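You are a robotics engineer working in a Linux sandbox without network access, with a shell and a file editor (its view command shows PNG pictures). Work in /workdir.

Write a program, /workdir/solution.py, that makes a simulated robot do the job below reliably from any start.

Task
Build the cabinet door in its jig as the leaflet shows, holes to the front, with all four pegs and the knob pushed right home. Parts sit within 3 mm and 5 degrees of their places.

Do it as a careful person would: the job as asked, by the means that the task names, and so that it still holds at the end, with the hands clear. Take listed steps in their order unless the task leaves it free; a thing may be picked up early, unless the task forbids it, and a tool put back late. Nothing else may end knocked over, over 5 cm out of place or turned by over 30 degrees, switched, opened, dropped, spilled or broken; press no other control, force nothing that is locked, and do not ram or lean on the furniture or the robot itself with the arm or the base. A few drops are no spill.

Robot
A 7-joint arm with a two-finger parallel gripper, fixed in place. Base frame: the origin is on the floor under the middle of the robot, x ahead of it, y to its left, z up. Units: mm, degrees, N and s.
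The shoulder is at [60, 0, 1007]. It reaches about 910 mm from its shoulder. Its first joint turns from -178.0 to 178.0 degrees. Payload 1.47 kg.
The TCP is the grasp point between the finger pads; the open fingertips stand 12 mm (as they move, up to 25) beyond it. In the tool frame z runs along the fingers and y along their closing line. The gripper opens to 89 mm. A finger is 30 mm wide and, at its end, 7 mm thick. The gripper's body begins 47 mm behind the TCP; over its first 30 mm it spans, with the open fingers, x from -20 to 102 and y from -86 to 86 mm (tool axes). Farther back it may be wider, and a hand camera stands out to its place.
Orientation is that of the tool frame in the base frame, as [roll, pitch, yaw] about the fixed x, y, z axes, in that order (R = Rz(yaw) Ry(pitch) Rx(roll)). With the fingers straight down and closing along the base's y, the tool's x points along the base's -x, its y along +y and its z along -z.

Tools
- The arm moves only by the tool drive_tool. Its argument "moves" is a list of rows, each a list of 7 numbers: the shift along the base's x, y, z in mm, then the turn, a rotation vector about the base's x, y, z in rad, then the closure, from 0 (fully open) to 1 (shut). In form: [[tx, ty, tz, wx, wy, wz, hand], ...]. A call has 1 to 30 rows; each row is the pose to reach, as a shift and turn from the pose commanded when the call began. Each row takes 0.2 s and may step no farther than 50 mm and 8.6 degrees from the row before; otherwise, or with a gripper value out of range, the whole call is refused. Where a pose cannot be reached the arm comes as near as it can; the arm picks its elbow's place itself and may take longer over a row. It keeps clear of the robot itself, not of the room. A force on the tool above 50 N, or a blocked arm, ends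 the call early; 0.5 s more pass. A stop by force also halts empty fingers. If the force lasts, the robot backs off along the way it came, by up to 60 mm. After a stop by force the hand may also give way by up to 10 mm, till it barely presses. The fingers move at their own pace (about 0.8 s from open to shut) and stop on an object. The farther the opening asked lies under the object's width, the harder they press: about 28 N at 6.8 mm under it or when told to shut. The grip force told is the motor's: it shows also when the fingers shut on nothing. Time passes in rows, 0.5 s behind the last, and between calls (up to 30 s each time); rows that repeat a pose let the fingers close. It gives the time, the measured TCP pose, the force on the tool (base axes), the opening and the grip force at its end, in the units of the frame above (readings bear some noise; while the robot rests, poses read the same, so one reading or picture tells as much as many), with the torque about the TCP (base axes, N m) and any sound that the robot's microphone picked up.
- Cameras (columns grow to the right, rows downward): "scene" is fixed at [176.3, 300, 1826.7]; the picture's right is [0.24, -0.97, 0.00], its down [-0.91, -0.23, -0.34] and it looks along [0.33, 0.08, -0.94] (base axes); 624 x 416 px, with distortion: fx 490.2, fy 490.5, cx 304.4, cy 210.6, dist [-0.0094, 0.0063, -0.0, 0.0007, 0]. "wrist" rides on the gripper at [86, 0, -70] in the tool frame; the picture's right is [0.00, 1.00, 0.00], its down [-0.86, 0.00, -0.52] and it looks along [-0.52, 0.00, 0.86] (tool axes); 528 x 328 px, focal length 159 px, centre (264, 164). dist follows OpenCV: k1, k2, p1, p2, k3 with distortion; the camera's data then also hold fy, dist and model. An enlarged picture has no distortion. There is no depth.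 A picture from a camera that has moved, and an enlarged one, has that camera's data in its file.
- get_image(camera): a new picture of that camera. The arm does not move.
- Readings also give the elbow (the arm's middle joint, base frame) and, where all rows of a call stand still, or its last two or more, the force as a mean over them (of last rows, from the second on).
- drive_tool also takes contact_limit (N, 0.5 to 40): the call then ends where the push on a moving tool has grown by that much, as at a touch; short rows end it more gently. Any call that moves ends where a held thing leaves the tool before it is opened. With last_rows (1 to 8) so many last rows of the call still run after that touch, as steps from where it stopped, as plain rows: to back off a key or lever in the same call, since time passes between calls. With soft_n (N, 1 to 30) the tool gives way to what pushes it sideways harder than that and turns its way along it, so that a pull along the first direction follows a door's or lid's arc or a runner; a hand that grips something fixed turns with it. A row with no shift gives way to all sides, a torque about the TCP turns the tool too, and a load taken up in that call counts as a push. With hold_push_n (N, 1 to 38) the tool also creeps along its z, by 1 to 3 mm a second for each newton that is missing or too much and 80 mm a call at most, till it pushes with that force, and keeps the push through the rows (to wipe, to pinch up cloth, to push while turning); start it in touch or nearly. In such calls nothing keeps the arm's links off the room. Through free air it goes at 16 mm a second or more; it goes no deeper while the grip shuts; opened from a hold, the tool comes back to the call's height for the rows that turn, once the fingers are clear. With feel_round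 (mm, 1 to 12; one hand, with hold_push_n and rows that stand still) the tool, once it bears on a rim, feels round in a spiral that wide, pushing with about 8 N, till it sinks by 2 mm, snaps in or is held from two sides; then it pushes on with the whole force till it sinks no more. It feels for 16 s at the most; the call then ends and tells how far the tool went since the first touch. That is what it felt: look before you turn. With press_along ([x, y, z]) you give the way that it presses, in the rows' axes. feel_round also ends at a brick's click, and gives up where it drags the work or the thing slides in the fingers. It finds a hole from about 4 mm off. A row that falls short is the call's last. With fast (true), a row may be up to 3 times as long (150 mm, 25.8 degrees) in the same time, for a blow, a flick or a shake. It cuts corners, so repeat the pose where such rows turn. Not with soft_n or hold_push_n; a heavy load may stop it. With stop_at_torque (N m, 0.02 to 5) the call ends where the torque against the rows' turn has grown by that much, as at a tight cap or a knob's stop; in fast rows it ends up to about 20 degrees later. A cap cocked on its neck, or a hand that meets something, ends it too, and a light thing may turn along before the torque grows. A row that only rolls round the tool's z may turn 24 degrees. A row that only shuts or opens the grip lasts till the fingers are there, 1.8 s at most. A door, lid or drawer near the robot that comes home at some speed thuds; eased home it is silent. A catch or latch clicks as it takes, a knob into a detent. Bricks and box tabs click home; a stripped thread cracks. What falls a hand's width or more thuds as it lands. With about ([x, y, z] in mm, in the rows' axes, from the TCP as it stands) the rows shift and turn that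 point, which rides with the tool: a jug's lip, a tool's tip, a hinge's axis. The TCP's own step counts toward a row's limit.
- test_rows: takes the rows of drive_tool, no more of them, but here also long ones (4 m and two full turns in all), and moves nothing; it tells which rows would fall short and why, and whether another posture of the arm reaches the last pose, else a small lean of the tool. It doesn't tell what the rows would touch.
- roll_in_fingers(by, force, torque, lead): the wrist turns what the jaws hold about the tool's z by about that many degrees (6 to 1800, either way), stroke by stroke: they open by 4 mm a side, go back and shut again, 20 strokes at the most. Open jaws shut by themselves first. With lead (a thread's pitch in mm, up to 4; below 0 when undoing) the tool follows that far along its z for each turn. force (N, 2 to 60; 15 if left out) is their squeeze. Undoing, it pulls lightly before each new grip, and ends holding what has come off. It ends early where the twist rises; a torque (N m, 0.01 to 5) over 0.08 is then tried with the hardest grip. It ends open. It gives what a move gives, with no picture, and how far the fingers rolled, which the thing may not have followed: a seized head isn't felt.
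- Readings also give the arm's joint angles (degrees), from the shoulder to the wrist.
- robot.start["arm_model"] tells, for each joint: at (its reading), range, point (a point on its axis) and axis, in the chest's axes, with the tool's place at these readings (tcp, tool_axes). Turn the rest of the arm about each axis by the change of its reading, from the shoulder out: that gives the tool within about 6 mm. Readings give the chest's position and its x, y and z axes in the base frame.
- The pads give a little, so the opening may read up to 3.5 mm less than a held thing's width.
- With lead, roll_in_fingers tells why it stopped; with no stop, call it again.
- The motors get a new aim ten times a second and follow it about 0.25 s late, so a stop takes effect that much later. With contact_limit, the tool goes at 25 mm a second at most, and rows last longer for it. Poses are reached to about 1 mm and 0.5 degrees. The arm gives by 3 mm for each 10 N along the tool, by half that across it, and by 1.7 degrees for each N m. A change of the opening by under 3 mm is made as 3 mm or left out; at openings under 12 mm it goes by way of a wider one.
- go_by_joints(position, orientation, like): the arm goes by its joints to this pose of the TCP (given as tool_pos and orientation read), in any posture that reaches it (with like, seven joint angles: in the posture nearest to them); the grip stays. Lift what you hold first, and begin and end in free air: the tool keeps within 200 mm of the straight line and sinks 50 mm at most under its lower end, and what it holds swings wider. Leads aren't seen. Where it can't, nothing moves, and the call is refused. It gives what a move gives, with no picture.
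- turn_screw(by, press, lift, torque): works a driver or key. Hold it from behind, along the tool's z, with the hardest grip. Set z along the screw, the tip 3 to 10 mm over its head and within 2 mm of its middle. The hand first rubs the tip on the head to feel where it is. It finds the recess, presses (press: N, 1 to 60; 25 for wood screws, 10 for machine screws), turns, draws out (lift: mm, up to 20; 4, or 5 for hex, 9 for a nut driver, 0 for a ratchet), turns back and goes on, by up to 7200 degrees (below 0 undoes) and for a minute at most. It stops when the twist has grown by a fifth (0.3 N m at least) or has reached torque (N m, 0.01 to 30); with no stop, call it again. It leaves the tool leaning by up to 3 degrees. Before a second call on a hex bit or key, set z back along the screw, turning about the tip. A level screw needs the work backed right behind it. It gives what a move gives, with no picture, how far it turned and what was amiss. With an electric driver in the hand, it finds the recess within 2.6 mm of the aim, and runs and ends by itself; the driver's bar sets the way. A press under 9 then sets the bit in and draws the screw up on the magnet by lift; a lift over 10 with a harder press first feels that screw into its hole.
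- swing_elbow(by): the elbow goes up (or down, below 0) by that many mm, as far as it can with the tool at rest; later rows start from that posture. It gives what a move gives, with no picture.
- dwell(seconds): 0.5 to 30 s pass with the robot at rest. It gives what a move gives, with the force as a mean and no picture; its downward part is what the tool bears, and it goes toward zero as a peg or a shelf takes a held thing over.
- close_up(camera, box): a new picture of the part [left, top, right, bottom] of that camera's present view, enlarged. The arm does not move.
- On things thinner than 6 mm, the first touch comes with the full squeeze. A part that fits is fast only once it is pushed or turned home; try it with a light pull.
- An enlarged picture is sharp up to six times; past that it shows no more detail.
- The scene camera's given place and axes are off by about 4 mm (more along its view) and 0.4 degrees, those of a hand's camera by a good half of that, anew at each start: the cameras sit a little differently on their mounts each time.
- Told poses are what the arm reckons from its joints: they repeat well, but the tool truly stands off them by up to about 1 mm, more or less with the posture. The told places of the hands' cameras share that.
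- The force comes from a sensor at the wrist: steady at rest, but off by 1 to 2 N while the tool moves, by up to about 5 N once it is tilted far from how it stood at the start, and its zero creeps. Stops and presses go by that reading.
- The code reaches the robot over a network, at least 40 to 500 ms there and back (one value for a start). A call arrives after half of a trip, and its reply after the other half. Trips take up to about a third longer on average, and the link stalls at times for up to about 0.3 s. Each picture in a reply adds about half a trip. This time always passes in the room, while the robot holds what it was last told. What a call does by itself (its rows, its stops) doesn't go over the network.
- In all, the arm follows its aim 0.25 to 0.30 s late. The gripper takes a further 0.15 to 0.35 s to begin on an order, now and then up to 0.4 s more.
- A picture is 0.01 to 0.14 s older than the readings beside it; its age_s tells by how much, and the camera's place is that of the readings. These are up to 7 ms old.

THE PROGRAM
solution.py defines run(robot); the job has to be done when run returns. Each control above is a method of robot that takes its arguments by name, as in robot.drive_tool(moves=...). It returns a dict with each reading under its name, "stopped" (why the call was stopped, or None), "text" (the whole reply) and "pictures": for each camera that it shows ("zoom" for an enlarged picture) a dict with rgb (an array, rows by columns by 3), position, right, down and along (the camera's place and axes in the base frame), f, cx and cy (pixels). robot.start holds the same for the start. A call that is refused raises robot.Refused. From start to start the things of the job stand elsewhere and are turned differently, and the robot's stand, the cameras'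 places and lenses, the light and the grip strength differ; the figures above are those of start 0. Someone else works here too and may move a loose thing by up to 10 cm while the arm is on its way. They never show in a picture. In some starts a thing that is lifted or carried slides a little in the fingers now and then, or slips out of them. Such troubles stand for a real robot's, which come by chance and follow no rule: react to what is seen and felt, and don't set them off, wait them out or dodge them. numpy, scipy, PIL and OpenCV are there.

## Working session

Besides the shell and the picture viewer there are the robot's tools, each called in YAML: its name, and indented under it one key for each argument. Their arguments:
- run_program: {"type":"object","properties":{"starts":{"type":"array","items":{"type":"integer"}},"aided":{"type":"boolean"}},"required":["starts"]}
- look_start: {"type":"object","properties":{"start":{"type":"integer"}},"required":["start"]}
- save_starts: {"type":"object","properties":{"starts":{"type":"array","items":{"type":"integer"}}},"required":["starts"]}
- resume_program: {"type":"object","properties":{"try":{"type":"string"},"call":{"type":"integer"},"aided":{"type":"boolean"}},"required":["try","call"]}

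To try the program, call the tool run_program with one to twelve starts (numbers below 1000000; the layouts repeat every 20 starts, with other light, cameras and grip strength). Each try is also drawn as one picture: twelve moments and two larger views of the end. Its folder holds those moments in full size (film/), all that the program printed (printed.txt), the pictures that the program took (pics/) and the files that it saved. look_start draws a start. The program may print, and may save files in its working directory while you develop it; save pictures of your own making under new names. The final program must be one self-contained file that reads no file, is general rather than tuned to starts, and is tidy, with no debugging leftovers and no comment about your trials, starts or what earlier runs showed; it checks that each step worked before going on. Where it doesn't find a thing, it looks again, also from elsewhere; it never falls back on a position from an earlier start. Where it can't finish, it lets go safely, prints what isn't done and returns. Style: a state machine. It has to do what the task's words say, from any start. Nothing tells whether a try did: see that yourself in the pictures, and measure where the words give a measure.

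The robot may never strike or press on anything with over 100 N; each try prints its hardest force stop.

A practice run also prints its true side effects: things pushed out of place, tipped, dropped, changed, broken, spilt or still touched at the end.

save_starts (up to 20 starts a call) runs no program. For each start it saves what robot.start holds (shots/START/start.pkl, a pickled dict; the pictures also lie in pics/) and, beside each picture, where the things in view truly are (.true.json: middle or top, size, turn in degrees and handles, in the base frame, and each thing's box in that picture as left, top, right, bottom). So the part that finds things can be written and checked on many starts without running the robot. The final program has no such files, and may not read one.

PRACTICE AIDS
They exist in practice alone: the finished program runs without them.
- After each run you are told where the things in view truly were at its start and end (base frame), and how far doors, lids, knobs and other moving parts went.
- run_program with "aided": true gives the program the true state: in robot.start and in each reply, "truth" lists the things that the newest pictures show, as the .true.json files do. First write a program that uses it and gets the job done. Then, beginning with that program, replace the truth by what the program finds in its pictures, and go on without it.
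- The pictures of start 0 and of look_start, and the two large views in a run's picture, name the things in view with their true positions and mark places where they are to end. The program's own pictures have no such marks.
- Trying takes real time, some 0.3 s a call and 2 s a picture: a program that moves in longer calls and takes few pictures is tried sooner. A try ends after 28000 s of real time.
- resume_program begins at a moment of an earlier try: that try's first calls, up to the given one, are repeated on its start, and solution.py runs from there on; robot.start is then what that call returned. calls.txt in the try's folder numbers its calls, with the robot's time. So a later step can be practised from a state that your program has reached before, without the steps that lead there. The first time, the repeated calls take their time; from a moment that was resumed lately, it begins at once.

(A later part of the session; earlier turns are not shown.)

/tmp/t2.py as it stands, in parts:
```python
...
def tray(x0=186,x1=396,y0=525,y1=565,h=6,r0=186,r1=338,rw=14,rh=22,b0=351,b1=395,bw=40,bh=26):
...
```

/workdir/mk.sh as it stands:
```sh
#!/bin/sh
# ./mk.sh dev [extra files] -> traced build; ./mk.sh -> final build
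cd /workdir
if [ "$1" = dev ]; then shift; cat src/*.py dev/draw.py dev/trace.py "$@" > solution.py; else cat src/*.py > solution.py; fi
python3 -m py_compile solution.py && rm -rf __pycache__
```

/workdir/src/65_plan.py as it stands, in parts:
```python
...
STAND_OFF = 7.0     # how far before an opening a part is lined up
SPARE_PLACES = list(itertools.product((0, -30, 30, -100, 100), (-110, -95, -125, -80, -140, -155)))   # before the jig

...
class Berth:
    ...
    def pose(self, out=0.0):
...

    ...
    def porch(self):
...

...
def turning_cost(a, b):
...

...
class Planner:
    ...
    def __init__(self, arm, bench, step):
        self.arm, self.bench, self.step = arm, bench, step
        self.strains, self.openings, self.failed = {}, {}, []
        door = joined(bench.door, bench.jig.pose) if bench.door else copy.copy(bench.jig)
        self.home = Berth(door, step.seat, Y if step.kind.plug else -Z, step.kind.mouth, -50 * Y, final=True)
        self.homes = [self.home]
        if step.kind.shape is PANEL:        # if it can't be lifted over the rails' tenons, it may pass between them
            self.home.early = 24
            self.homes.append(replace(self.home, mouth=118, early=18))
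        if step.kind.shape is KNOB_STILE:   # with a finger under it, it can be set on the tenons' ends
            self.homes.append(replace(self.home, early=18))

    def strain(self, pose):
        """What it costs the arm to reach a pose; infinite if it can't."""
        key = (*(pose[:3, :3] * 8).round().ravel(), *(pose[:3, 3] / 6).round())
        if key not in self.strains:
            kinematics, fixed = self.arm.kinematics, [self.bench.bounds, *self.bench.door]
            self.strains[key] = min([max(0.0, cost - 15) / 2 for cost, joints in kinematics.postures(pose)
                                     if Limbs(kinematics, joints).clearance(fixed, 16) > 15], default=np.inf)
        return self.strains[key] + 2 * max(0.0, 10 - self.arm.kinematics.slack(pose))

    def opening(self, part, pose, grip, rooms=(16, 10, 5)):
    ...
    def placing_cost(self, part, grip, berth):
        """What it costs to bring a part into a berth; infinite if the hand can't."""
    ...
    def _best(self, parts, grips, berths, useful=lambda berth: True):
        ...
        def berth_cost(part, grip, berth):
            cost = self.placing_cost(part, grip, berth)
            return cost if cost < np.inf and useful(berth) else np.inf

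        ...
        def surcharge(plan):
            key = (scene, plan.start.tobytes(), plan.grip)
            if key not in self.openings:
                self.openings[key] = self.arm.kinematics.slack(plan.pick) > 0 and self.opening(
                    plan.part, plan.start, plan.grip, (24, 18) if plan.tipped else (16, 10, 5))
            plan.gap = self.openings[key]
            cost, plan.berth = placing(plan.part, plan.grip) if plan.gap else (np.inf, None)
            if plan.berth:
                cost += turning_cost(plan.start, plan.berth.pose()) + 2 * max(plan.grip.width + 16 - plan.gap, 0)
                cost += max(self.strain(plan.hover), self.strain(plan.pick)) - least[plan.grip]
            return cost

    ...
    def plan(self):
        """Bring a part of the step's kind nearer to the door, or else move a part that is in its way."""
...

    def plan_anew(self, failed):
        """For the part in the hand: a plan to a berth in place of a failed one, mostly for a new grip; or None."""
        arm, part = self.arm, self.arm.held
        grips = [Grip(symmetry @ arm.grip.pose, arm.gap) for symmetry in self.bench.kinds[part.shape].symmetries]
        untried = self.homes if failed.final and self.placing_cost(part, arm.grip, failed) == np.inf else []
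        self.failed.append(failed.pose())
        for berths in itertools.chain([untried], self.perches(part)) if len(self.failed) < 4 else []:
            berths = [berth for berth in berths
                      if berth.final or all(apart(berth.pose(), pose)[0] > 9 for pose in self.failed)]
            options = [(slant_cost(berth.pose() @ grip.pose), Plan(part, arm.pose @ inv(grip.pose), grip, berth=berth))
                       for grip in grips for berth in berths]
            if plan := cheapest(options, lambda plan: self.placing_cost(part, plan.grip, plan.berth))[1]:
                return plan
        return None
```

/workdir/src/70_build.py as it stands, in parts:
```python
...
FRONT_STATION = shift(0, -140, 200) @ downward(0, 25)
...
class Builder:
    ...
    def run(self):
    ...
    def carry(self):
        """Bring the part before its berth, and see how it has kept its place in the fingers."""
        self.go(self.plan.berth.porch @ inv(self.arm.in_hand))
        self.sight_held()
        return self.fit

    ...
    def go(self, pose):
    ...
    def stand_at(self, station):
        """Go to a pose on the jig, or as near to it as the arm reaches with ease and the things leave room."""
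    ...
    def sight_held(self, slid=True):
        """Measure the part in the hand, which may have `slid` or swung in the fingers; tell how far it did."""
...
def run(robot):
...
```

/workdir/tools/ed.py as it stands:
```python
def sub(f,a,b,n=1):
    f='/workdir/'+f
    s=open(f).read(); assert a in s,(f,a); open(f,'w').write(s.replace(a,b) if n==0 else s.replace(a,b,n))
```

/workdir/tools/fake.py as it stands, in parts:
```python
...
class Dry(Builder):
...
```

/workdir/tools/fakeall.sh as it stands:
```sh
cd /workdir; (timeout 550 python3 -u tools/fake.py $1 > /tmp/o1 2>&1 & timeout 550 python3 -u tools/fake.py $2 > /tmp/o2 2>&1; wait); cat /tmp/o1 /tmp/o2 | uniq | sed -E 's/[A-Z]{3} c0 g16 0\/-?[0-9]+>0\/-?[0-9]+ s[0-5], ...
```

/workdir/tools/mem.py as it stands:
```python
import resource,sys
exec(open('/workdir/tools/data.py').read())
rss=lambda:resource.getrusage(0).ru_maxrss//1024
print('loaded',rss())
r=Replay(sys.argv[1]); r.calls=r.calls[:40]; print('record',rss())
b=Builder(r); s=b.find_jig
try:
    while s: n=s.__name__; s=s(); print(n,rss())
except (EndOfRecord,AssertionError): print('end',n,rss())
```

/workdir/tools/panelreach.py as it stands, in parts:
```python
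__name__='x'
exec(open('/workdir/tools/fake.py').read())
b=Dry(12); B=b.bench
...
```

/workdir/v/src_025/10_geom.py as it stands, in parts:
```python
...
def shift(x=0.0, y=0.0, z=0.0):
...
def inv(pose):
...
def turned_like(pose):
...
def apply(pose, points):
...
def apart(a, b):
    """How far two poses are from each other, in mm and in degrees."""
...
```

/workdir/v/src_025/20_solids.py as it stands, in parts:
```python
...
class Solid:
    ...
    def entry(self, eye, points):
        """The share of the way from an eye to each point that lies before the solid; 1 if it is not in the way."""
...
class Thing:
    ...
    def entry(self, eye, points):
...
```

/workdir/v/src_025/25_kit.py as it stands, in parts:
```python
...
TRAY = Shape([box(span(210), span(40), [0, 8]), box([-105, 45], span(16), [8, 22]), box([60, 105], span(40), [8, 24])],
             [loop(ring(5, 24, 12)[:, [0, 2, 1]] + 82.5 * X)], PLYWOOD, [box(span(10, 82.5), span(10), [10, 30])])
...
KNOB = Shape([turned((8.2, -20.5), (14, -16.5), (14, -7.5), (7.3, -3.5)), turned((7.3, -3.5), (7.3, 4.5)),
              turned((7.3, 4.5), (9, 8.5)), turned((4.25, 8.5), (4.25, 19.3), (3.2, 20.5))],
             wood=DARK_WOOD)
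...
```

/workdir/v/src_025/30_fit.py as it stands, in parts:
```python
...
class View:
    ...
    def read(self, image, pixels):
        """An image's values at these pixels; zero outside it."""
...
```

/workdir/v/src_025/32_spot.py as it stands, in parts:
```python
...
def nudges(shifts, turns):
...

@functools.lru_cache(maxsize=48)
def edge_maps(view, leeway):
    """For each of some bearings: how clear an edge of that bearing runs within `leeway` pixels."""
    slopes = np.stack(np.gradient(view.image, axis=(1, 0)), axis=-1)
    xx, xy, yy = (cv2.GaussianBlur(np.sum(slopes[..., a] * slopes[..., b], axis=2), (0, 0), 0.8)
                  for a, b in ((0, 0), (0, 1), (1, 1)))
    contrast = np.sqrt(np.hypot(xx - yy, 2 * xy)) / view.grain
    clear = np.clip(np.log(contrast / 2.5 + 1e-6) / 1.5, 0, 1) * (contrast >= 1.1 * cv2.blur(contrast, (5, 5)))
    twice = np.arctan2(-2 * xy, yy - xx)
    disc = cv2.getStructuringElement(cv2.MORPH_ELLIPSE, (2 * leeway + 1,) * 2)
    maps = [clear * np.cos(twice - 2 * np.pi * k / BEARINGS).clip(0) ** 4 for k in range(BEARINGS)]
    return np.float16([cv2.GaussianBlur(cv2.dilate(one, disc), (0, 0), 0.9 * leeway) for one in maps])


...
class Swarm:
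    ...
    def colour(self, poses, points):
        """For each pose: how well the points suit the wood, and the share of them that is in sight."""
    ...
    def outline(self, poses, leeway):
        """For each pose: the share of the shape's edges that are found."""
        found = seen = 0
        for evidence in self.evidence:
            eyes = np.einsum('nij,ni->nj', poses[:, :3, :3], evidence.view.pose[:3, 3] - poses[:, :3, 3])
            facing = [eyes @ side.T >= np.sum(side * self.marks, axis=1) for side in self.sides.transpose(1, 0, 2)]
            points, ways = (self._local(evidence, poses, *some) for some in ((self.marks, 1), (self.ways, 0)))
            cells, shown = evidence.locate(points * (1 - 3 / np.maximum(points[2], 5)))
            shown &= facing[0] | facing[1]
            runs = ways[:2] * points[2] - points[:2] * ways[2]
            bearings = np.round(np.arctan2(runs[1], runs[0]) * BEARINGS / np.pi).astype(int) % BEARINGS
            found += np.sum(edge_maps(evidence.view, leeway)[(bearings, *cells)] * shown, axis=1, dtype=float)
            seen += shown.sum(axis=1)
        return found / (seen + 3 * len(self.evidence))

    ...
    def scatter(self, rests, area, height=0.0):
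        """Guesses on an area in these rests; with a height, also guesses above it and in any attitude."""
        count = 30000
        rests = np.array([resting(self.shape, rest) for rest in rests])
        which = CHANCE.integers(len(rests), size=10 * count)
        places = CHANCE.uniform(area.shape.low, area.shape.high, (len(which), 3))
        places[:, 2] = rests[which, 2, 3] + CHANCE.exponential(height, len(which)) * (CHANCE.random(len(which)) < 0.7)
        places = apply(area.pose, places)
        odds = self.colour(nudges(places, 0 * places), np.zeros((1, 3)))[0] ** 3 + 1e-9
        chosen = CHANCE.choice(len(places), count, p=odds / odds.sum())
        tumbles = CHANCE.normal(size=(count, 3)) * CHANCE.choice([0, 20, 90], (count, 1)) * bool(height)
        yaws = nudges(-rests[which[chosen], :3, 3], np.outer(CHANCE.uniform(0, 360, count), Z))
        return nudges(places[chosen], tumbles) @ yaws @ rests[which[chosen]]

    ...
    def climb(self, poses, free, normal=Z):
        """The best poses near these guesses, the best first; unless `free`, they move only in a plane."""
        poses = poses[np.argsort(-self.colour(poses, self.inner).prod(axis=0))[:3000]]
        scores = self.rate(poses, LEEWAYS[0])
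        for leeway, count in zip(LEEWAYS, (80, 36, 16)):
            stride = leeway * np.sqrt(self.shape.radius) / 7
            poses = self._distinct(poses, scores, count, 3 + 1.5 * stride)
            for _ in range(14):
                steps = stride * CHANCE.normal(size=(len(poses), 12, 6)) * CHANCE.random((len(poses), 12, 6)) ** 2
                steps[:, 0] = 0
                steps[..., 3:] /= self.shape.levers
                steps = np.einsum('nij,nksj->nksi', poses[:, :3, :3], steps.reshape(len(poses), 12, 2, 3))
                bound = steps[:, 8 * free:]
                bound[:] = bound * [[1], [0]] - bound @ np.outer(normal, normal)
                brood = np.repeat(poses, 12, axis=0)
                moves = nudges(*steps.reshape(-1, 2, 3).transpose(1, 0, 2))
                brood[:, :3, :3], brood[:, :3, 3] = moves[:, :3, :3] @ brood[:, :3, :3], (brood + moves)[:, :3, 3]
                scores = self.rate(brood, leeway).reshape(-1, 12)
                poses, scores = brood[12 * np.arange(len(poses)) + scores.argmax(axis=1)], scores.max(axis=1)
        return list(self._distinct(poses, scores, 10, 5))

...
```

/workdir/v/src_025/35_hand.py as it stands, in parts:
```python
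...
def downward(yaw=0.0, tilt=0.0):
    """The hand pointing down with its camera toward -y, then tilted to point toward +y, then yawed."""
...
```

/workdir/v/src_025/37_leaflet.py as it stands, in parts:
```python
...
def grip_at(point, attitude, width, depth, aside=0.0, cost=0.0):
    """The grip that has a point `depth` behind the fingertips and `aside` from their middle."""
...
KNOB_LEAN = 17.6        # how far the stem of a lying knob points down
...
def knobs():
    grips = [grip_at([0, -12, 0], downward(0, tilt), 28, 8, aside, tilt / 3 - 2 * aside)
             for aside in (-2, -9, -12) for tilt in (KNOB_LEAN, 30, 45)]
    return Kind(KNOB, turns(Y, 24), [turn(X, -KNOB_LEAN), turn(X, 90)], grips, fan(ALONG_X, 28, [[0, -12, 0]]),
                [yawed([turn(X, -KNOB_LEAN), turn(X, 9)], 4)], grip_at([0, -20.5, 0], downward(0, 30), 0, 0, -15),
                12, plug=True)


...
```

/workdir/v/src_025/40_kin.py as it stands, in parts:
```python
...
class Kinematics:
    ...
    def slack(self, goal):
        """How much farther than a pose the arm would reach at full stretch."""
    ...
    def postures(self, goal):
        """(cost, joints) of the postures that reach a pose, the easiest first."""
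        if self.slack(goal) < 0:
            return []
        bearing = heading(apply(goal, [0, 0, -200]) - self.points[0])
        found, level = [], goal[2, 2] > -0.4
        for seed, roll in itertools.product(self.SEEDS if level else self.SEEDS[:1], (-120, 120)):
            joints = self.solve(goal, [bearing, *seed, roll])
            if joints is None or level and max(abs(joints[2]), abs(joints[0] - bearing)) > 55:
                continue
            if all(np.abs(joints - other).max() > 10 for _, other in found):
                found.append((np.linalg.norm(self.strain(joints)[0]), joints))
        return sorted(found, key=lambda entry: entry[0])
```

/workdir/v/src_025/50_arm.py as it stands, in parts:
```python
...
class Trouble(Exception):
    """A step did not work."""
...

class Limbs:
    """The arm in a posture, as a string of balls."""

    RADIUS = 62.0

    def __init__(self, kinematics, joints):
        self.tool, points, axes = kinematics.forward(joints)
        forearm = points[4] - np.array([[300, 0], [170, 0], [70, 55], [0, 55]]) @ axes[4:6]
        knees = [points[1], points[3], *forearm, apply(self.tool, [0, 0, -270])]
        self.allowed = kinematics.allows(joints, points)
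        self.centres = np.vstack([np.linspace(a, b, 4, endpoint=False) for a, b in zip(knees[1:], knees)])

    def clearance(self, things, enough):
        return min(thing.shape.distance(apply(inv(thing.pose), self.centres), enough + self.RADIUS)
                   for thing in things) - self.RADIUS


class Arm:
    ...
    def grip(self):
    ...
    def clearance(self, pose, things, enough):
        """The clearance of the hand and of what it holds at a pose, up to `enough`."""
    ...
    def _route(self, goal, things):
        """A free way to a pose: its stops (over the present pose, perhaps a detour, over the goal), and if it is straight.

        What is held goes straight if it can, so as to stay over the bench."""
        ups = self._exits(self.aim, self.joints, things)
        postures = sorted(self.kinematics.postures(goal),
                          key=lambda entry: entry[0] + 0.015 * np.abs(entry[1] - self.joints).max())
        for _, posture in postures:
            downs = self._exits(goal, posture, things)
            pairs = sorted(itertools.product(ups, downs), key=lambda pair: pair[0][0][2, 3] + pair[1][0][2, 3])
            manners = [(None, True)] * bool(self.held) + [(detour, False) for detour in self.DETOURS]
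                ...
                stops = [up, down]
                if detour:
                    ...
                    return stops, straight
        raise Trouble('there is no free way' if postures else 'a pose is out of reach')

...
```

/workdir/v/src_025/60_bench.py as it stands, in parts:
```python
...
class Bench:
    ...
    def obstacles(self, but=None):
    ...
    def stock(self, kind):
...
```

```bash
cd /workdir && python3 - <<'E'
exec(open('tools/ed.py').read())
sub('src/37_leaflet.py',"""    grips = [grip_at([0, -12, 0], downward(0, tilt), 28, 8, aside, tilt / 3 - 2 * aside)
             for aside in (-2, -9, -12) for tilt in (KNOB_LEAN, 30, 45)]
""","""    grips = [grip_at([0, -12, 0], downward(0, tilt), 28, depth, aside, abs(tilt - 15) / 3 + 2 * (12 - depth - aside))
             for depth in (12.5, 10, 7.5) for aside in (-2, -9, -12) for tilt in (0, 9, KNOB_LEAN, 30, 45)]
""")
sub('src/50_arm.py','''class Limbs:''','''class NoWay(Trouble):
    """The hand can't get to a pose."""


class Limbs:''')
sub('src/50_arm.py',"raise Trouble('there is no free way' if","raise NoWay('there is no free way' if")
sub('src/65_plan.py','''    def strain(self, pose):
        """What it costs the arm to reach a pose; infinite if it can't."""
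        key = (*(pose[:3, :3] * 8).round().ravel(), *(pose[:3, 3] / 6).round())
        if key not in self.strains:
            kinematics, fixed = self.arm.kinematics, [self.bench.bounds, *self.bench.door]
            self.strains[key] = min([max(0.0, cost - 15) / 2 for cost, joints in kinematics.postures(pose)
                                     if Limbs(kinematics, joints).clearance(fixed, 16) > 15], default=np.inf)
        return self.strains[key] + 2 * max(0.0, 10 - self.arm.kinematics.slack(pose))
''','''    def posture(self, pose):
        """The cost of the easiest posture that reaches a pose, and the wrist's roll in it."""
        key = (*(pose[:3, :3] * 8).round().ravel(), *(pose[:3, 3] / 6).round())
        if key not in self.postures:
            kinematics, fixed = self.arm.kinematics, [self.bench.bounds, *self.bench.door]
            self.postures[key] = min([(cost, joints[6]) for cost, joints in kinematics.postures(pose)
                                      if Limbs(kinematics, joints).clearance(fixed, 16) > 15], default=(np.inf, 0))
        return self.postures[key]

    def strain(self, pose):
        """What it costs the arm to reach a pose; infinite if it can't."""
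        return max(0.0, self.posture(pose)[0] - 15) / 2 + 2 * max(0.0, 10 - self.arm.kinematics.slack(pose))
''')
sub('src/65_plan.py',"self.strains, self.openings, self.failed","self.postures, self.openings, self.failed")
sub('src/65_plan.py',"""                cost += turning_cost(plan.start, plan.berth.pose()) + 2 * max(plan.grip.width + 16 - plan.gap, 0)
""","""                roll = self.posture(plan.berth.porch @ plan.grip.pose)[1] - self.posture(plan.pick)[1]
                cost += abs(roll) / 30 + 2 * max(plan.grip.width + 16 - plan.gap, 0)
""")
sub('src/65_plan.py',"""            cost = self.placing_cost(part, grip, berth)
            return""","""            cost = self.placing_cost(part, grip, berth) + turning_cost(berth.pose(), self.home.pose())
            return""")
sub('src/65_plan.py','''    def plan_anew(self''','''    def stops(self, porch):
        """The hand's poses on the way to a porch.

        The knob would roll off the bench if it fell near the edge, so it is turned behind the tray."""
        arm, bench = self.arm, self.bench
        place = apply(bench.fixtures[TRAY].pose, [0, 45, 80])
        if arm.held.shape is not KNOB or np.linalg.norm(place - arm.held.place) > apart(porch, arm.held.pose)[0]:
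            return []
        stops = [shift(*place) @ turned_like(pose) @ arm.grip.pose for pose in (arm.held.pose, porch)]
        return [stop for stop in stops if arm.clearance(stop, bench.obstacles(but=arm.held), arm.ROOM) >= arm.ROOM]

    def plan_anew(self''')
sub('src/70_build.py',"""        self.go(self.plan.berth.porch @ inv(self.arm.in_hand))
        self.sight_held()
""","""        porch = self.plan.berth.porch
        for stop in self.planner.stops(porch):
            with contextlib.suppress(NoWay):
                self.go(stop)
        self.go(porch @ inv(self.arm.in_hand))
        self.sight_held()
""")
sub('src/32_spot.py',"@functools.lru_cache(maxsize=48)","@functools.lru_cache(maxsize=36)")
sub('src/32_spot.py',"""how clear an edge of that bearing runs within `leeway` pixels.""","""how clear, in percent, an edge of that bearing runs within `leeway` pixels.""")
sub('src/32_spot.py',"return np.float16([cv2.GaussianBlur(cv2.dilate(one, disc), (0, 0), 0.9 * leeway) for one in maps])","return np.uint8([100 * cv2.GaussianBlur(cv2.dilate(one, disc), (0, 0), 0.9 * leeway) + 0.5 for one in maps])")
sub('src/32_spot.py',"return found / (seen + 3 * len(self.evidence))","return found / 100 / (seen + 3 * len(self.evidence))")
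sub('src/32_spot.py',"""        poses = poses[np.argsort(-self.colour(poses, self.inner).prod(axis=0))[:3000]]
""","""        odds = np.concatenate([self.colour(some, self.inner).prod(axis=0) for some in np.array_split(poses, 10)])
        poses = poses[np.argsort(-odds)[:3000]]
""")
sub('src/32_spot.py',"""        odds = self.colour(nudges(places, 0 * places), np.zeros((1, 3)))[0] ** 3 + 1e-9
""","""        odds = np.concatenate([self.colour(nudges(some, 0 * some), np.zeros((1, 3)))[0] ** 3 + 1e-9
                               for some in np.array_split(places, 10)])
""")
E
export OMP_NUM_THREADS=1; time python3 tools/mem.py 026_start110; cat tools/fake.py
```

```text
loaded 84
record 94
find_jig 163
calibrate 163
choose 163
look_around 336
choose 336
end approach 337
# kinematic dry run of planner + travel on the 20 layouts (dev only)
exec(open('/workdir/tools/data.py').read())
NAMES={id(v):k for k,v in list(globals().items()) if isinstance(v,Shape)}
def layout(s):
    T=json.load(open(glob.glob(f'/workdir/shots/{s}/pics/*scene*.true.json')[0]))
    T=T if isinstance(T,list) else T.get('things',T)
    m=[t for t in T if t['name']=='middle rail'][0]; R=turn(Z,m['yaw'])
    J=shift(*(np.array(m['centre'])-apply(R,[-245,-60,89])))@R
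    S={'hinge stile':HINGE_STILE,'knob stile':KNOB_STILE,'end rail':END_RAIL,'middle rail':MIDDLE_RAIL,'door panel':PANEL,'square peg':PEG,'wooden knob':KNOB}
    parts=[]
    for t in T:
        if t['name'] in S:
            p=shift(*t['centre'])@turn(Z,t['yaw'])
            if t['name']=='square peg' and abs((inv(J)@p)[1,1])<0.7: p=p@turn(Z,90)
            if t['name']=='wooden knob':
                if s in (6,14,17): p=shift(*t['centre'])@R@turn(Z,{6:108,14:161,17:-13}[s])
                p=p@(turn(X,-90) if t['tilt']==0 else turn(X,90) if t['tilt']==180 else turn(X,-KNOB_LEAN))
                if t['tilt']: p=shift(z=740)@resting(KNOB,p)
            parts.append(Thing(S[t['name']],p))
    return J,parts
class Fake:
    class Refused(Exception): pass
    def __init__(self,s):
        self.start=pickle.load(open(f'/workdir/shots/{s}/start.pkl','rb')); self.k=Kinematics(self.start); self.k.low-=6; self.k.high+=6; self.k.NEAREST=130
        self.j=np.array(self.start['joint angles']); self.p=self.k.forward(self.j)[0]; self.g=88.7; self.b=None; self.n=0; self.low=0
    def reply(self,text=''):
        return {'tool_pos':self.p[:3,3],'orientation':Rotation.from_matrix(self.p[:3,:3]).as_euler('xyz',degrees=True),'joint angles':self.j,'ft_force':[0,0,0],'finger_gap':self.g,'stopped':None,'text':text}
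    def drive_tool(self,moves,**k):
        p0=self.p.copy(); self.n+=len(moves); assert len(moves)<=30
        for m in np.array(moves):
            p=p0.copy(); p[:3,3]+=m[:3]; p[:3,:3]=Rotation.from_rotvec(m[3:6]).as_matrix()@p[:3,:3]
            d,a=apart(p,self.p); assert d<49 and a<8.5,(d,a)
            j=self.k.solve(p,self.j,relax=False)
            if j is None: print('OOR',self.j); return self.reply('out of reach')
            self.p,self.j=p,j
            if self.b.arm.held: self.low=min(self.low,(inv(self.b.bench.jig.pose)@p@self.b.arm.in_hand)[1,3])
        self.g=max(88.8*(1-m[6]),self.b.plan.grip.width if self.b.plan else 0)
        return self.reply()
    def swing_elbow(self,by):
        j=self.k.solve(self.p,self.j); self.j=self.j if j is None else j; return self.reply()
    def go_by_joints(self,position,orientation,like):
        self.n+=1
        self.p=shift(*position); self.p[:3,:3]=Rotation.from_euler('xyz',orientation,degrees=True).as_matrix(); self.j=np.array(like); return self.reply()
class Dry(Builder):
    def __init__(self,s,steps=None):
        r=Fake(s); r.b=self; self.r=r
        Builder.__init__(self,r); J,parts=layout(s)
        self.bench=b=Bench(Thing(JIG,J),self.steps); b.loose=parts
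        b.fixtures.update({RAIL_RACK:Thing(RAIL_RACK,J@shift(-245,-60)),PANEL_RACK:Thing(PANEL_RACK,J@shift(260,-10)),TRAY:Thing(TRAY,J@shift(290,-140))})
        self.eyes.look=lambda *a:None; b.confirm=lambda *a:True; self.out=[]
    def sight(self,*a): return 1
    def recover(self): print('RECOVER at',self.step.name,apply(inv(self.bench.jig.pose),self.arm.pose[:3,3]))
    def inspect(self): pass
    def grasp(self):
        p=self.plan; J=self.bench.jig.pose; t=inv(J)@p.pick; e=p.berth.seat@p.grip.pose
        d=lambda t:'%d/%d%s'%(np.degrees(np.arccos(np.clip(-t[2,2],-1,1)))+.5,heading(t[:3,2]) if t[2,2]>-.99 else heading(t[:3,0]),'^' if t[2,0]>.1 else 'v' if t[2,0]<-.1 else '')
        self.out.append('%s c%.0f g%d %s>%s%s s%.0f,%.0f'%(NAMES[id(p.part.shape)][:3],p.grip.cost,p.gap-p.grip.width,d(t),d(e),('' if p.berth.final else ' PERCH')+' TIP'*p.tipped+' LOW'*(p.berth.mouth==118),self.planner.strain(p.hover),self.planner.strain(p.berth.porch@p.grip.pose)))
        return Builder.grasp(self)
if __name__=='__main__':
    for s in map(int,sys.argv[1:]):
        t=time.time(); b=Dry(s); b.find_jig=b.choose; b.run()
        print(s,'%.0fs'%(time.time()-t),'rows',b.r.n,'y%.0f'%b.r.low,' | '.join(b.out))
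real	0m30.288s
user	0m30.120s
sys	0m0.120s
```

```bash
cd /workdir && cat > tools/knob.py <<'E'
__name__='x'
exec(open('/workdir/tools/fake.py').read())
for s in map(int,sys.argv[1:]):
    t=time.time(); b=Dry(s); J=b.bench.jig.pose
    for st in b.steps[:11]:
        p=b.bench.stock(st.kind)[0]; b.bench.loose.remove(p); p.pose=J@st.seat; st.part=p; st.done=True
    b.stand_at(FRONT_STATION); b.r.n=0
    go=b.go
    def g(pose):
        n=b.r.n; j=b.arm.joints[6]; go(pose)
        if b.arm.held: b.out.append('%s r%d'%(apply(inv(J),b.arm.held.place).round().astype(int).tolist(),b.arm.joints[6]-j))
    b.go=g
    b.find_jig=b.choose; b.run()
    print(s,'%.0fs'%(time.time()-t),'y%.0f'%b.r.low,' '.join(b.out).replace(', ',','))
E
export OMP_NUM_THREADS=1; (python3 tools/knob.py 0 1 2 3 4 5 6 7 8 9 > /tmp/o1 2>&1 & python3 tools/knob.py 10 11 12 13 14 15 16 17 18 19 > /tmp/o2 2>&1; wait); cat /tmp/o1 /tmp/o2 | cut -c1-250
```

```text
0 5s y-140 KNO c8 g16 60/0^>30/90v s8,2 [290,-95,80] r14 [290,-95,80] r-7 [70,-87,222] r75
1 9s y-120 KNO c40 g16 18/123v>63/0^ PERCH s0,8 [290,-95,80] r3 [290,-95,80] r52 [0,-110,43] r20 KNO c4 g16 0/0>18/90v s0,0 [70,-87,222] r80
2 9s y-145 KNO c15 g16 72/116^>9/0v PERCH s5,0 [290,-95,80] r-5 [290,-95,80] r29 [0,-110,43] r50 KNO c4 g16 0/0>18/90v s0,0 [70,-87,222] r74
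3 4s y-141 KNO c8 g16 60/30^>30/90v s1,0 [290,-95,80] r-6 [290,-95,80] r99 [70,-87,222] r44
4 4s y-140 KNO c8 g16 60/30^>30/90v s1,0 [290,-95,80] r-7 [290,-95,80] r97 [70,-87,222] r47
5 1s y-160 KNO c4 g16 0/95>18/90v s0,0 [290,-95,80] r17 [290,-95,80] r153 [70,-87,222] r47
6 2s y-170 KNO c34 g10 14/-74>18/90v s0,0 [290,-95,80] r12 [290,-95,80] r63 [70,-87,222] r39
7 1s y-135 KNO c4 g16 0/-16>18/90v s0,0 [290,-95,80] r16 [290,-95,80] r50 [70,-87,222] r40
8 4s y-139 KNO c8 g16 60/30^>30/90v s2,0 [290,-95,80] r-9 [290,-95,80] r90 [70,-87,222] r68
9 2s y-156 KNO c4 g16 0/92>18/90v s0,0 [290,-95,80] r15 [290,-95,80] r167 [70,-87,222] r27
10 2s y-146 KNO c4 g16 0/7>18/90v s0,0 [290,-95,80] r18 [290,-95,80] r73 [70,-87,222] r44
11 1s y-140 KNO c4 g16 0/13>18/90v s0,0 [290,-95,80] r15 [290,-95,80] r90 [70,-87,222] r29
12 2s y-136 KNO c13 g16 18/-8^>0/-90 s0,0 [290,-95,80] r14 [290,-95,80] r64 [70,-87,222] r22
13 2s y-154 KNO c4 g16 0/-57>18/90v s0,0 [290,-95,80] r20 [290,-95,80] r11 [70,-87,222] r52
14 6s y-134 KNO c20 g5 29/-24>0/90 PERCH s5,0 [290,-95,80] r-333 [290,-95,80] r127 [0,-110,38] r28 KNO c4 g16 0/-90>18/90v s0,0 [70,-87,222] r-13
15 5s y-139 KNO c13 g16 45/-59^>45/90v s1,1 [290,-95,80] r5 [290,-95,80] r-86 [70,-87,222] r47
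16 13s y-142 KNO c40 g5 0/-41>0/90 PERCH s0,0 [290,-95,80] r13 [290,-95,80] r-121 [0,-125,38] r32 KNO c13 g16 12/90v>30/90v s0,1 [70,-87,222] r346
17 3s y-160 KNO c30 g10 9/-102^>9/90v s0,9 [290,-95,80] r12 [290,-95,80] r-18 [70,-87,222] r-323
18 4s y-136 KNO c10 g16 9/-136^>9/90v s0,11 [290,-95,80] r14 [290,-95,80] r308 [70,-87,222] r-322
19 2s y-127 KNO c4 g16 0/76>18/90v s0,0 [290,-95,80] r15 [290,-95,80] r150 [70,-87,222] r32
```

```bash
cd /workdir && cat > /tmp/t.py <<'E'
__name__='x'
exec(open('/workdir/tools/fake.py').read())
for s in (16,18,5,12):
    b=Dry(s); J=b.bench.jig.pose; print(s,apply(inv(J),[0,0,0])[:2].round())
    for p in ([70,-87,222],[290,-95,80]):
      for t in (0,9,17.6,30,45):
        g=grip_at([0,-12,0],downward(0,t),28,12,-2)
        print('  ',p[0],t,[(round(c),j[[2,4,6]].round().astype(int).tolist()) for c,j in b.arm.kinematics.postures(J@shift(*p)@g.pose)])
E
OMP_NUM_THREADS=1 python3 /tmp/t.py | head -24
```

```text
16 [  -0. -685.]
   70 0 [(22, [-38, 11, 169]), (28, [57, -20, -169])]
   70 9 [(26, [-43, 8, 171]), (32, [71, -20, -169])]
   70 17.6 []
   70 30 [(18, [26, 9, 169]), (34, [-70, -21, -168])]
   70 45 [(17, [-21, 16, 162]), (24, [-43, -21, -167])]
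   290 0 [(8, [-1, 1, 155])]
   290 9 [(8, [2, 5, 150]), (43, [70, -58, -171])]
   290 17.6 [(10, [9, 11, 144]), (42, [68, -59, -171])]
   290 30 [(17, [33, 14, 135]), (39, [60, -61, -169])]
   290 45 [(32, [32, -59, -167]), (47, [9, 104, 54])]
18 [   0. -635.]
   70 0 [(36, [81, -20, -168])]
   70 9 [(37, [-79, -22, -167])]
   70 17.6 [(19, [34, 10, 169]), (30, [-59, -20, -169])]
   70 30 [(14, [14, 13, 167]), (24, [-40, -22, -168])]
   70 45 [(15, [-10, 11, 166]), (19, [-21, -23, -167])]
   290 0 [(8, [-1, 0, 153]), (44, [75, -58, -171])]
   290 9 [(8, [3, 6, 147]), (44, [75, -59, -171])]
   290 17.6 [(11, [10, 15, 138]), (44, [74, -61, -170])]
   290 30 [(22, [47, 14, 132]), (42, [65, -64, -169])]
   290 45 [(33, [31, -63, -167]), (48, [4, 107, 49])]
5 [ -50. -535.]
   70 0 [(11, [9, 2, 167]), (31, [-60, -28, -168])]
```

```bash
cd /workdir && python3 - <<'E'
exec(open('tools/ed.py').read())
sub('src/65_plan.py',"(0, -30, 30, -100, 100)","(100, 30, 0, -30, -100)")
s=open('src/65_plan.py').read()
a=s.index("        stops = [shift(*place)"); b=s.index("    def plan_anew")
s=s[:a]+'''        stops = [shift(*place) @ turned_like(pose) @ arm.grip.pose for pose in (arm.held.pose, porch)]
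        rolls = [arm.joints[6], self.posture(porch @ arm.grip.pose)[1]]
        return [stop for stop, roll in zip(stops, rolls) if abs(self.posture(stop)[1] - roll) < 120
                and arm.clearance(stop, bench.obstacles(but=arm.held), arm.ROOM) >= arm.ROOM]

'''+s[b:]
open('src/65_plan.py','w').write(s)
sub('src/50_arm.py',"entry[0] + 0.015 * np.abs","entry[0] + 0.03 * np.abs")
E
export OMP_NUM_THREADS=1; python3 tools/knob.py 1 2 14 16 17 18 | cut -c1-220; sh tools/fakeall.sh "0 2 4 6 8 10 12 14 16 18" "1 3 5 7 9 11 13 15 17 19" | cut -c1-250
```

```text
1 8s y-120 KNO c40 g16 18/123v>63/90^ PERCH s0,5 [290,-95,80] r3 [290,-95,80] r-47 [100,-110,43] r-33 KNO c13 g16 18/90^>0/-90 s0,0 [70,-87,222] r190
2 8s y-145 KNO c15 g16 72/116^>9/0v PERCH s5,0 [290,-95,80] r-5 [290,-95,80] r29 [100,-110,43] r34 KNO c4 g16 0/0>18/90v s0,0 [70,-87,222] r90
14 5s y-137 KNO c20 g5 29/-24>0/90 PERCH s5,0 [290,-95,80] r-203 [100,-110,38] r17 KNO c4 g16 0/-90>18/90v s0,0 [70,-87,222] r-3
16 9s y-142 KNO c40 g5 0/-41>0/90 PERCH s0,0 [290,-95,80] r13 [290,-95,80] r-121 [100,-125,38] r19 KNO c13 g16 12/90v>30/90v s0,1 [70,-87,222] r-3
17 3s y-160 KNO c30 g10 9/-102^>9/90v s0,9 [290,-95,80] r12 [70,-87,222] r-343
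18 3s y-136 KNO c10 g16 9/-136^>9/90v s0,11 [290,-95,80] r14 [70,-87,222] r-14
0 40s rows 1217 y-166 END c27 g16 18/180^>18/180^ s0,0 | PAN c12 g16 32/0v>32/180v s0,0 | PAN c6 g16 16/0^>16/0^ s0,0 | KNO c8 g16 60/0^>30/90v s8,2
2 17s rows 1269 y-148 PAN c3 g16 0/180>0/-180 s0,0 | PEG c4 g16 25/-92v>25/90v s0,5 | KNO c15 g16 72/116^>9/0v PERCH s5,0 | KNO c4 g16 0/0>18/90v s0,0
4 12s rows 1167 y-162 PAN c2 g16 8/0^>8/0^ s2,0 | KNO c8 g16 60/30^>30/90v s1,0
6 11s rows 1181 y-170 PAN c3 g16 0/180>0/-180 s0,0 | PEG c10 g16 25/-89v>25/90v s0,6 | PEG c16 g5 25/82v>25/90v s2,0 | KNO c34 g10 14/-74>18/90v s0,0
8 14s rows 1180 y-162 PAN c3 g16 0/180>0/-180 s0,0 | PEG c8 g16 25/-86v>25/90v s0,5 | KNO c13 g16 45/-59^>45/90v s0,1
10 11s rows 1168 y-163 HIN c13 g16 0/-180>0/-180 s0,0 | PAN c2 g16 8/-180^>8/-180^ s0,0 | PEG c8 g16 25/-94v>25/90v s0,5 | KNO c4 g16 0/7>18/90v s0,0
12 23s rows 1058 y-212 PAN c9 g16 32/0v>32/0v s0,0 | PAN c8 g24 24/7^>24/0^ TIP s0,0 | PEG c9 g16 25/90v>25/90v s0,10 | KNO c13 g16 18/-8^>0/-90 s0,0
14 27s rows 1123 y-202 PAN c9 g16 32/0v>32/0v s0,0 | PAN c8 g24 24/7^>24/0^ TIP s0,0 | PEG c15 g16 25/90v>25/90v s0,10 | KNO c20 g5 29/-24>0/90 PERCH s5,0 | KNO c4 g16 0/-90>18/90v s0,0
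16 47s rows 1292 y-186 END c27 g16 18/180^>18/180^ s0,0 | PAN c12 g16 32/0v>32/180v s0,0 | PAN c6 g16 16/0^>16/0^ s0,0 | KNO c40 g5 0/-41>0/90 PERCH s0,0 | KNO c13 g16 12/90v>30/90v s0,1
18 13s rows 1282 y-180 PAN c3 g16 0/180>0/-180 s0,0 | PEG c9 g16 25/-86v>25/90v s0,2 | KNO c10 g16 9/-136^>9/90v s0,11
1 16s rows 1186 y-198 PAN c3 g16 0/180>0/-180 s0,0 | PEG c8 g16 25/-90v>25/90v s0,0 | KNO c40 g16 18/123v>63/90^ PERCH s0,5 | KNO c13 g16 18/90^>0/-90 s0,0
3 13s rows 1193 y-196 PAN c3 g16 0/180>0/-180 s0,0 | PEG c8 g16 25/-90v>25/90v s0,3 | KNO c8 g16 60/30^>30/90v s1,0
5 11s rows 1187 y-160 PAN c3 g16 0/180>0/-180 s0,0 | PEG c4 g16 25/-88v>25/90v s0,5 | KNO c4 g16 0/95>18/90v s0,0
7 11s rows 1154 y-143 PAN c3 g16 0/180>0/-180 s0,0 | PEG c8 g16 25/-90v>25/90v s0,4 | KNO c4 g16 0/-16>18/90v s0,0
9 10s rows 1224 y-155 PAN c3 g16 0/180>0/-180 s0,0 | KNO c4 g16 0/92>18/90v s0,0
11 11s rows 1211 y-168 PAN c3 g16 0/180>0/-180 s0,0 | PEG c9 g16 25/-99v>25/90v s0,2 | KNO c4 g16 0/13>18/90v s0,0
13 10s rows 1193 y-184 PAN c3 g16 0/180>0/-180 s0,0 | KNO c4 g16 0/-57>18/90v s0,0
15 14s rows 1188 y-174 PAN c3 g16 0/180>0/-180 s0,0 | PEG c8 g16 25/-90v>25/90v s0,2 | KNO c13 g16 45/-59^>45/90v s1,1
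17 40s rows 1266 y-209 END c27 g16 18/180^>18/180^ s0,0 | PAN c12 g16 32/0v>32/180v s0,0 | PAN c6 g16 16/0^>16/0^ s0,0 | PEG c8 g16 25/-90v>25/90v s0,0 | KNO c30 g10 9/-102^>9/90v s0,9
19 11s rows 1181 y-185 PAN c3 g16 0/180>0/-180 s0,0 | PEG c6 g16 25/-94v>25/90v s0,5 | KNO c4 g16 0/76>18/90v s0,0
```

```bash
cd /workdir && python3 - <<'E'
s=open('src/65_plan.py').read()
a=s.index("    def stops(self"); b=s.index("    def plan_anew")
s=s[:a]+'''    def stops(self, porch):
        """The hand's poses on the way to a porch.

        The tray is near the bench's edge, so what is taken there goes behind it first; the knob is turned there."""
        arm, part, tray = self.arm, self.arm.held, self.bench.fixtures[TRAY]
        x, y, _ = apply(inv(tray.pose), part.place)
        if not self.bench.kinds[part.shape].plug or x < -150 or y > 30:
            return []
        place = shift(*apply(tray.pose, [min(x, 0), 45, 80]))
        ends = [(arm.pose, arm.joints[6])]
        ends += [(porch @ arm.grip.pose, self.posture(porch @ arm.grip.pose)[1])] * (part.shape is KNOB)
        stops = [(place @ turned_like(tool @ arm.in_hand) @ arm.grip.pose, roll) for tool, roll in ends]
        return [stop for stop, roll in stops if abs(self.posture(stop)[1] - roll) < 120
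                and arm.clearance(stop, self.bench.obstacles(but=part), arm.ROOM) >= arm.ROOM]

'''+s[b:]
open('src/65_plan.py','w').write(s)
E
sed -i 's/25\\\/\[0-9\]+v>25/25\\\/-?[0-9]+v>25/' tools/fakeall.sh; export OMP_NUM_THREADS=1; sh tools/fakeall.sh "12 14 3" "1 17" | cut -c1-30; ./mk.sh dev && python3 tools/smoke.py 024_start3
```

```text
OOR [-111.14  -76.77   95.38  
carry: a pose is out of reach
RECOVER at upper right peg [ 3
12 22s rows 849 y-183 PAN c9 g
OOR [-124.38  -61.46  107.65  
carry: a pose is out of reach
RECOVER at upper right peg [ 2
14 25s rows 859 y-221 PAN c9 g
OOR [-18.81  -7.7   34.86 140.
approach: a pose is out of rea
RECOVER at knob [277.08 -91.66
3 14s rows 1013 y-176 PAN c3 g
1 17s rows 1200 y-176 PAN c3 g
17 44s rows 1279 y-190 END c27
smoke ok up to call 38 AssertionError((38, 'drive_tool', 'close_up'))
```

```bash
cd /workdir && python3 - <<'E'
exec(open('tools/ed.py').read())
sub('src/65_plan.py',"if abs(self.posture(stop)[1] - roll) < 120\n","if self.strain(stop) < 15 and abs(self.posture(stop)[1] - roll) < 120\n")
E
cat > /tmp/t.py <<'E'
__name__='x'
exec(open('/workdir/tools/fake.py').read())
b=Dry(int(sys.argv[1])); r=b.arm._route; last=[]
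def route(g,t):
    o=r(g,t); last[:]=[b.arm.joints.round(),[s[1].round() for s in o[0]],o[1],[(round(c),j.round()) for c,j in b.arm.kinematics.postures(g)]]; return o
b.arm._route=route
b.find_jig=b.choose; b.run(); print(*last,sep='\n'); print(b.r.low,b.out[-3:])
E
export OMP_NUM_THREADS=1; python3 /tmp/t.py 3 > /tmp/o1 & python3 /tmp/t.py 14; wait; cat /tmp/o1
```

```text
OOR [-124.38  -61.46  107.65   96.53   88.43   67.59   93.89]
carry: a pose is out of reach
RECOVER at upper right peg [ 279.67 -120.05   96.58]
[-124.  -61.  108.   97.   88.   68.   94.]
[array([-124.,  -61.,  108.,   97.,   88.,   68.,   94.]), array([ 14.,   8.,   4., 116.,  18.,  35., 141.])]
True
[(11, array([ 14.,   8.,   4., 116.,  18.,  35., 141.])), (47, array([ -55.,   51.,   90.,  112.,  -57.,   52., -170.]))]
-221.25964325431374 ['PEG c9 g16 25/90v>25/90v s1,0', 'PEG c15 g16 25/90v>25/90v s0,10', 'PEG c8 g16 25/90v>25/90v s0,0']
OOR [-18.81  -7.7   34.86 140.07  34.18 -14.45  15.64]
approach: a pose is out of reach
RECOVER at knob [277.08 -91.66 317.5 ]
[ 29. -10.   2. 127.  10.  39. 158.]
[array([ 29., -10.,   2., 127.,  10.,  39., 158.]), array([ 29.,  -3.,  -9., 136.,  78., -31., -57.])]
False
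[(17, array([ 17.,  34.,  -6., 145.,  26., -58.,   3.])), (68, array([  -8.,   15.,   11.,  138., -150.,   36.,  161.]))]
-176.3364125422021 ['PEG c10 g16 25/96v>25/90v s4,4', 'PEG c14 g10 25/89v>25/90v s3,0', 'PEG c8 g16 25/90v>25/90v s3,0']
```

```bash
cd /workdir && python3 - <<'E'
exec(open('tools/ed.py').read())
sub('src/40_kin.py',"if joints is None or level and max(abs(joints[2]), abs(joints[0] - bearing)) > 55:","if joints is None or max(abs(joints[2]), abs(joints[0] - bearing)) > (55 if level else 85):")
sub('src/50_arm.py',"""        postures = sorted(self.kinematics.postures(goal),
                          key=lambda entry: entry[0] + 0.03 * np.abs(entry[1] - self.joints).max())""","""        postures = sorted(self.kinematics.postures(goal),
                          key=lambda entry: entry[0] + np.abs(entry[1] - self.joints).max() / (30 if self.held else 70))""")
E
export OMP_NUM_THREADS=1; sh tools/fakeall.sh "0 2 4 6 8 10 12 14 16 18" "1 3 5 7 9 11 13 15 17 19" | cut -c1-26 | tr '\n' ';'; ./mk.sh dev && python3 tools/smoke.py 024_start3
```

```text
0 46s rows 1230 y-166 END ;2 18s rows 1285 y-148 PAN ;4 12s rows 1074 y-162 PAN ;6 12s rows 1198 y-170 PAN ;8 14s rows 1183 y-182 PAN ;10 12s rows 1174 y-163 HIN;OOR [-111.14  -76.77   95.;carry: a pose is out of re;RECOVER at upper right peg;12 23s rows 849 y-183 PAN ;OOR [-124.38  -61.46  107.;carry: a pose is out of re;RECOVER at upper right peg;14 24s rows 859 y-221 PAN ;16 51s rows 1308 y-186 END;18 14s rows 1280 y-189 PAN;1 18s rows 1200 y-176 PAN ;OOR [-18.81  -7.7   34.86 ;approach: a pose is out of;RECOVER at knob [277.08 -9;3 14s rows 1013 y-176 PAN ;5 12s rows 1205 y-160 PAN ;7 11s rows 1156 y-181 PAN ;OOR [  -4.12   -1.25   52.;9 11s rows 1238 y-155 PAN ;11 11s rows 1217 y-177 PAN;13 10s rows 1206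 y-184 PAN;15 14s rows 1193 y-174 PAN;17 43s rows 1279 y-190 END;19 12s rows 1183 y-185 PAN;smoke ok up to call 38 AssertionError((38, 'drive_tool', 'close_up'))
```

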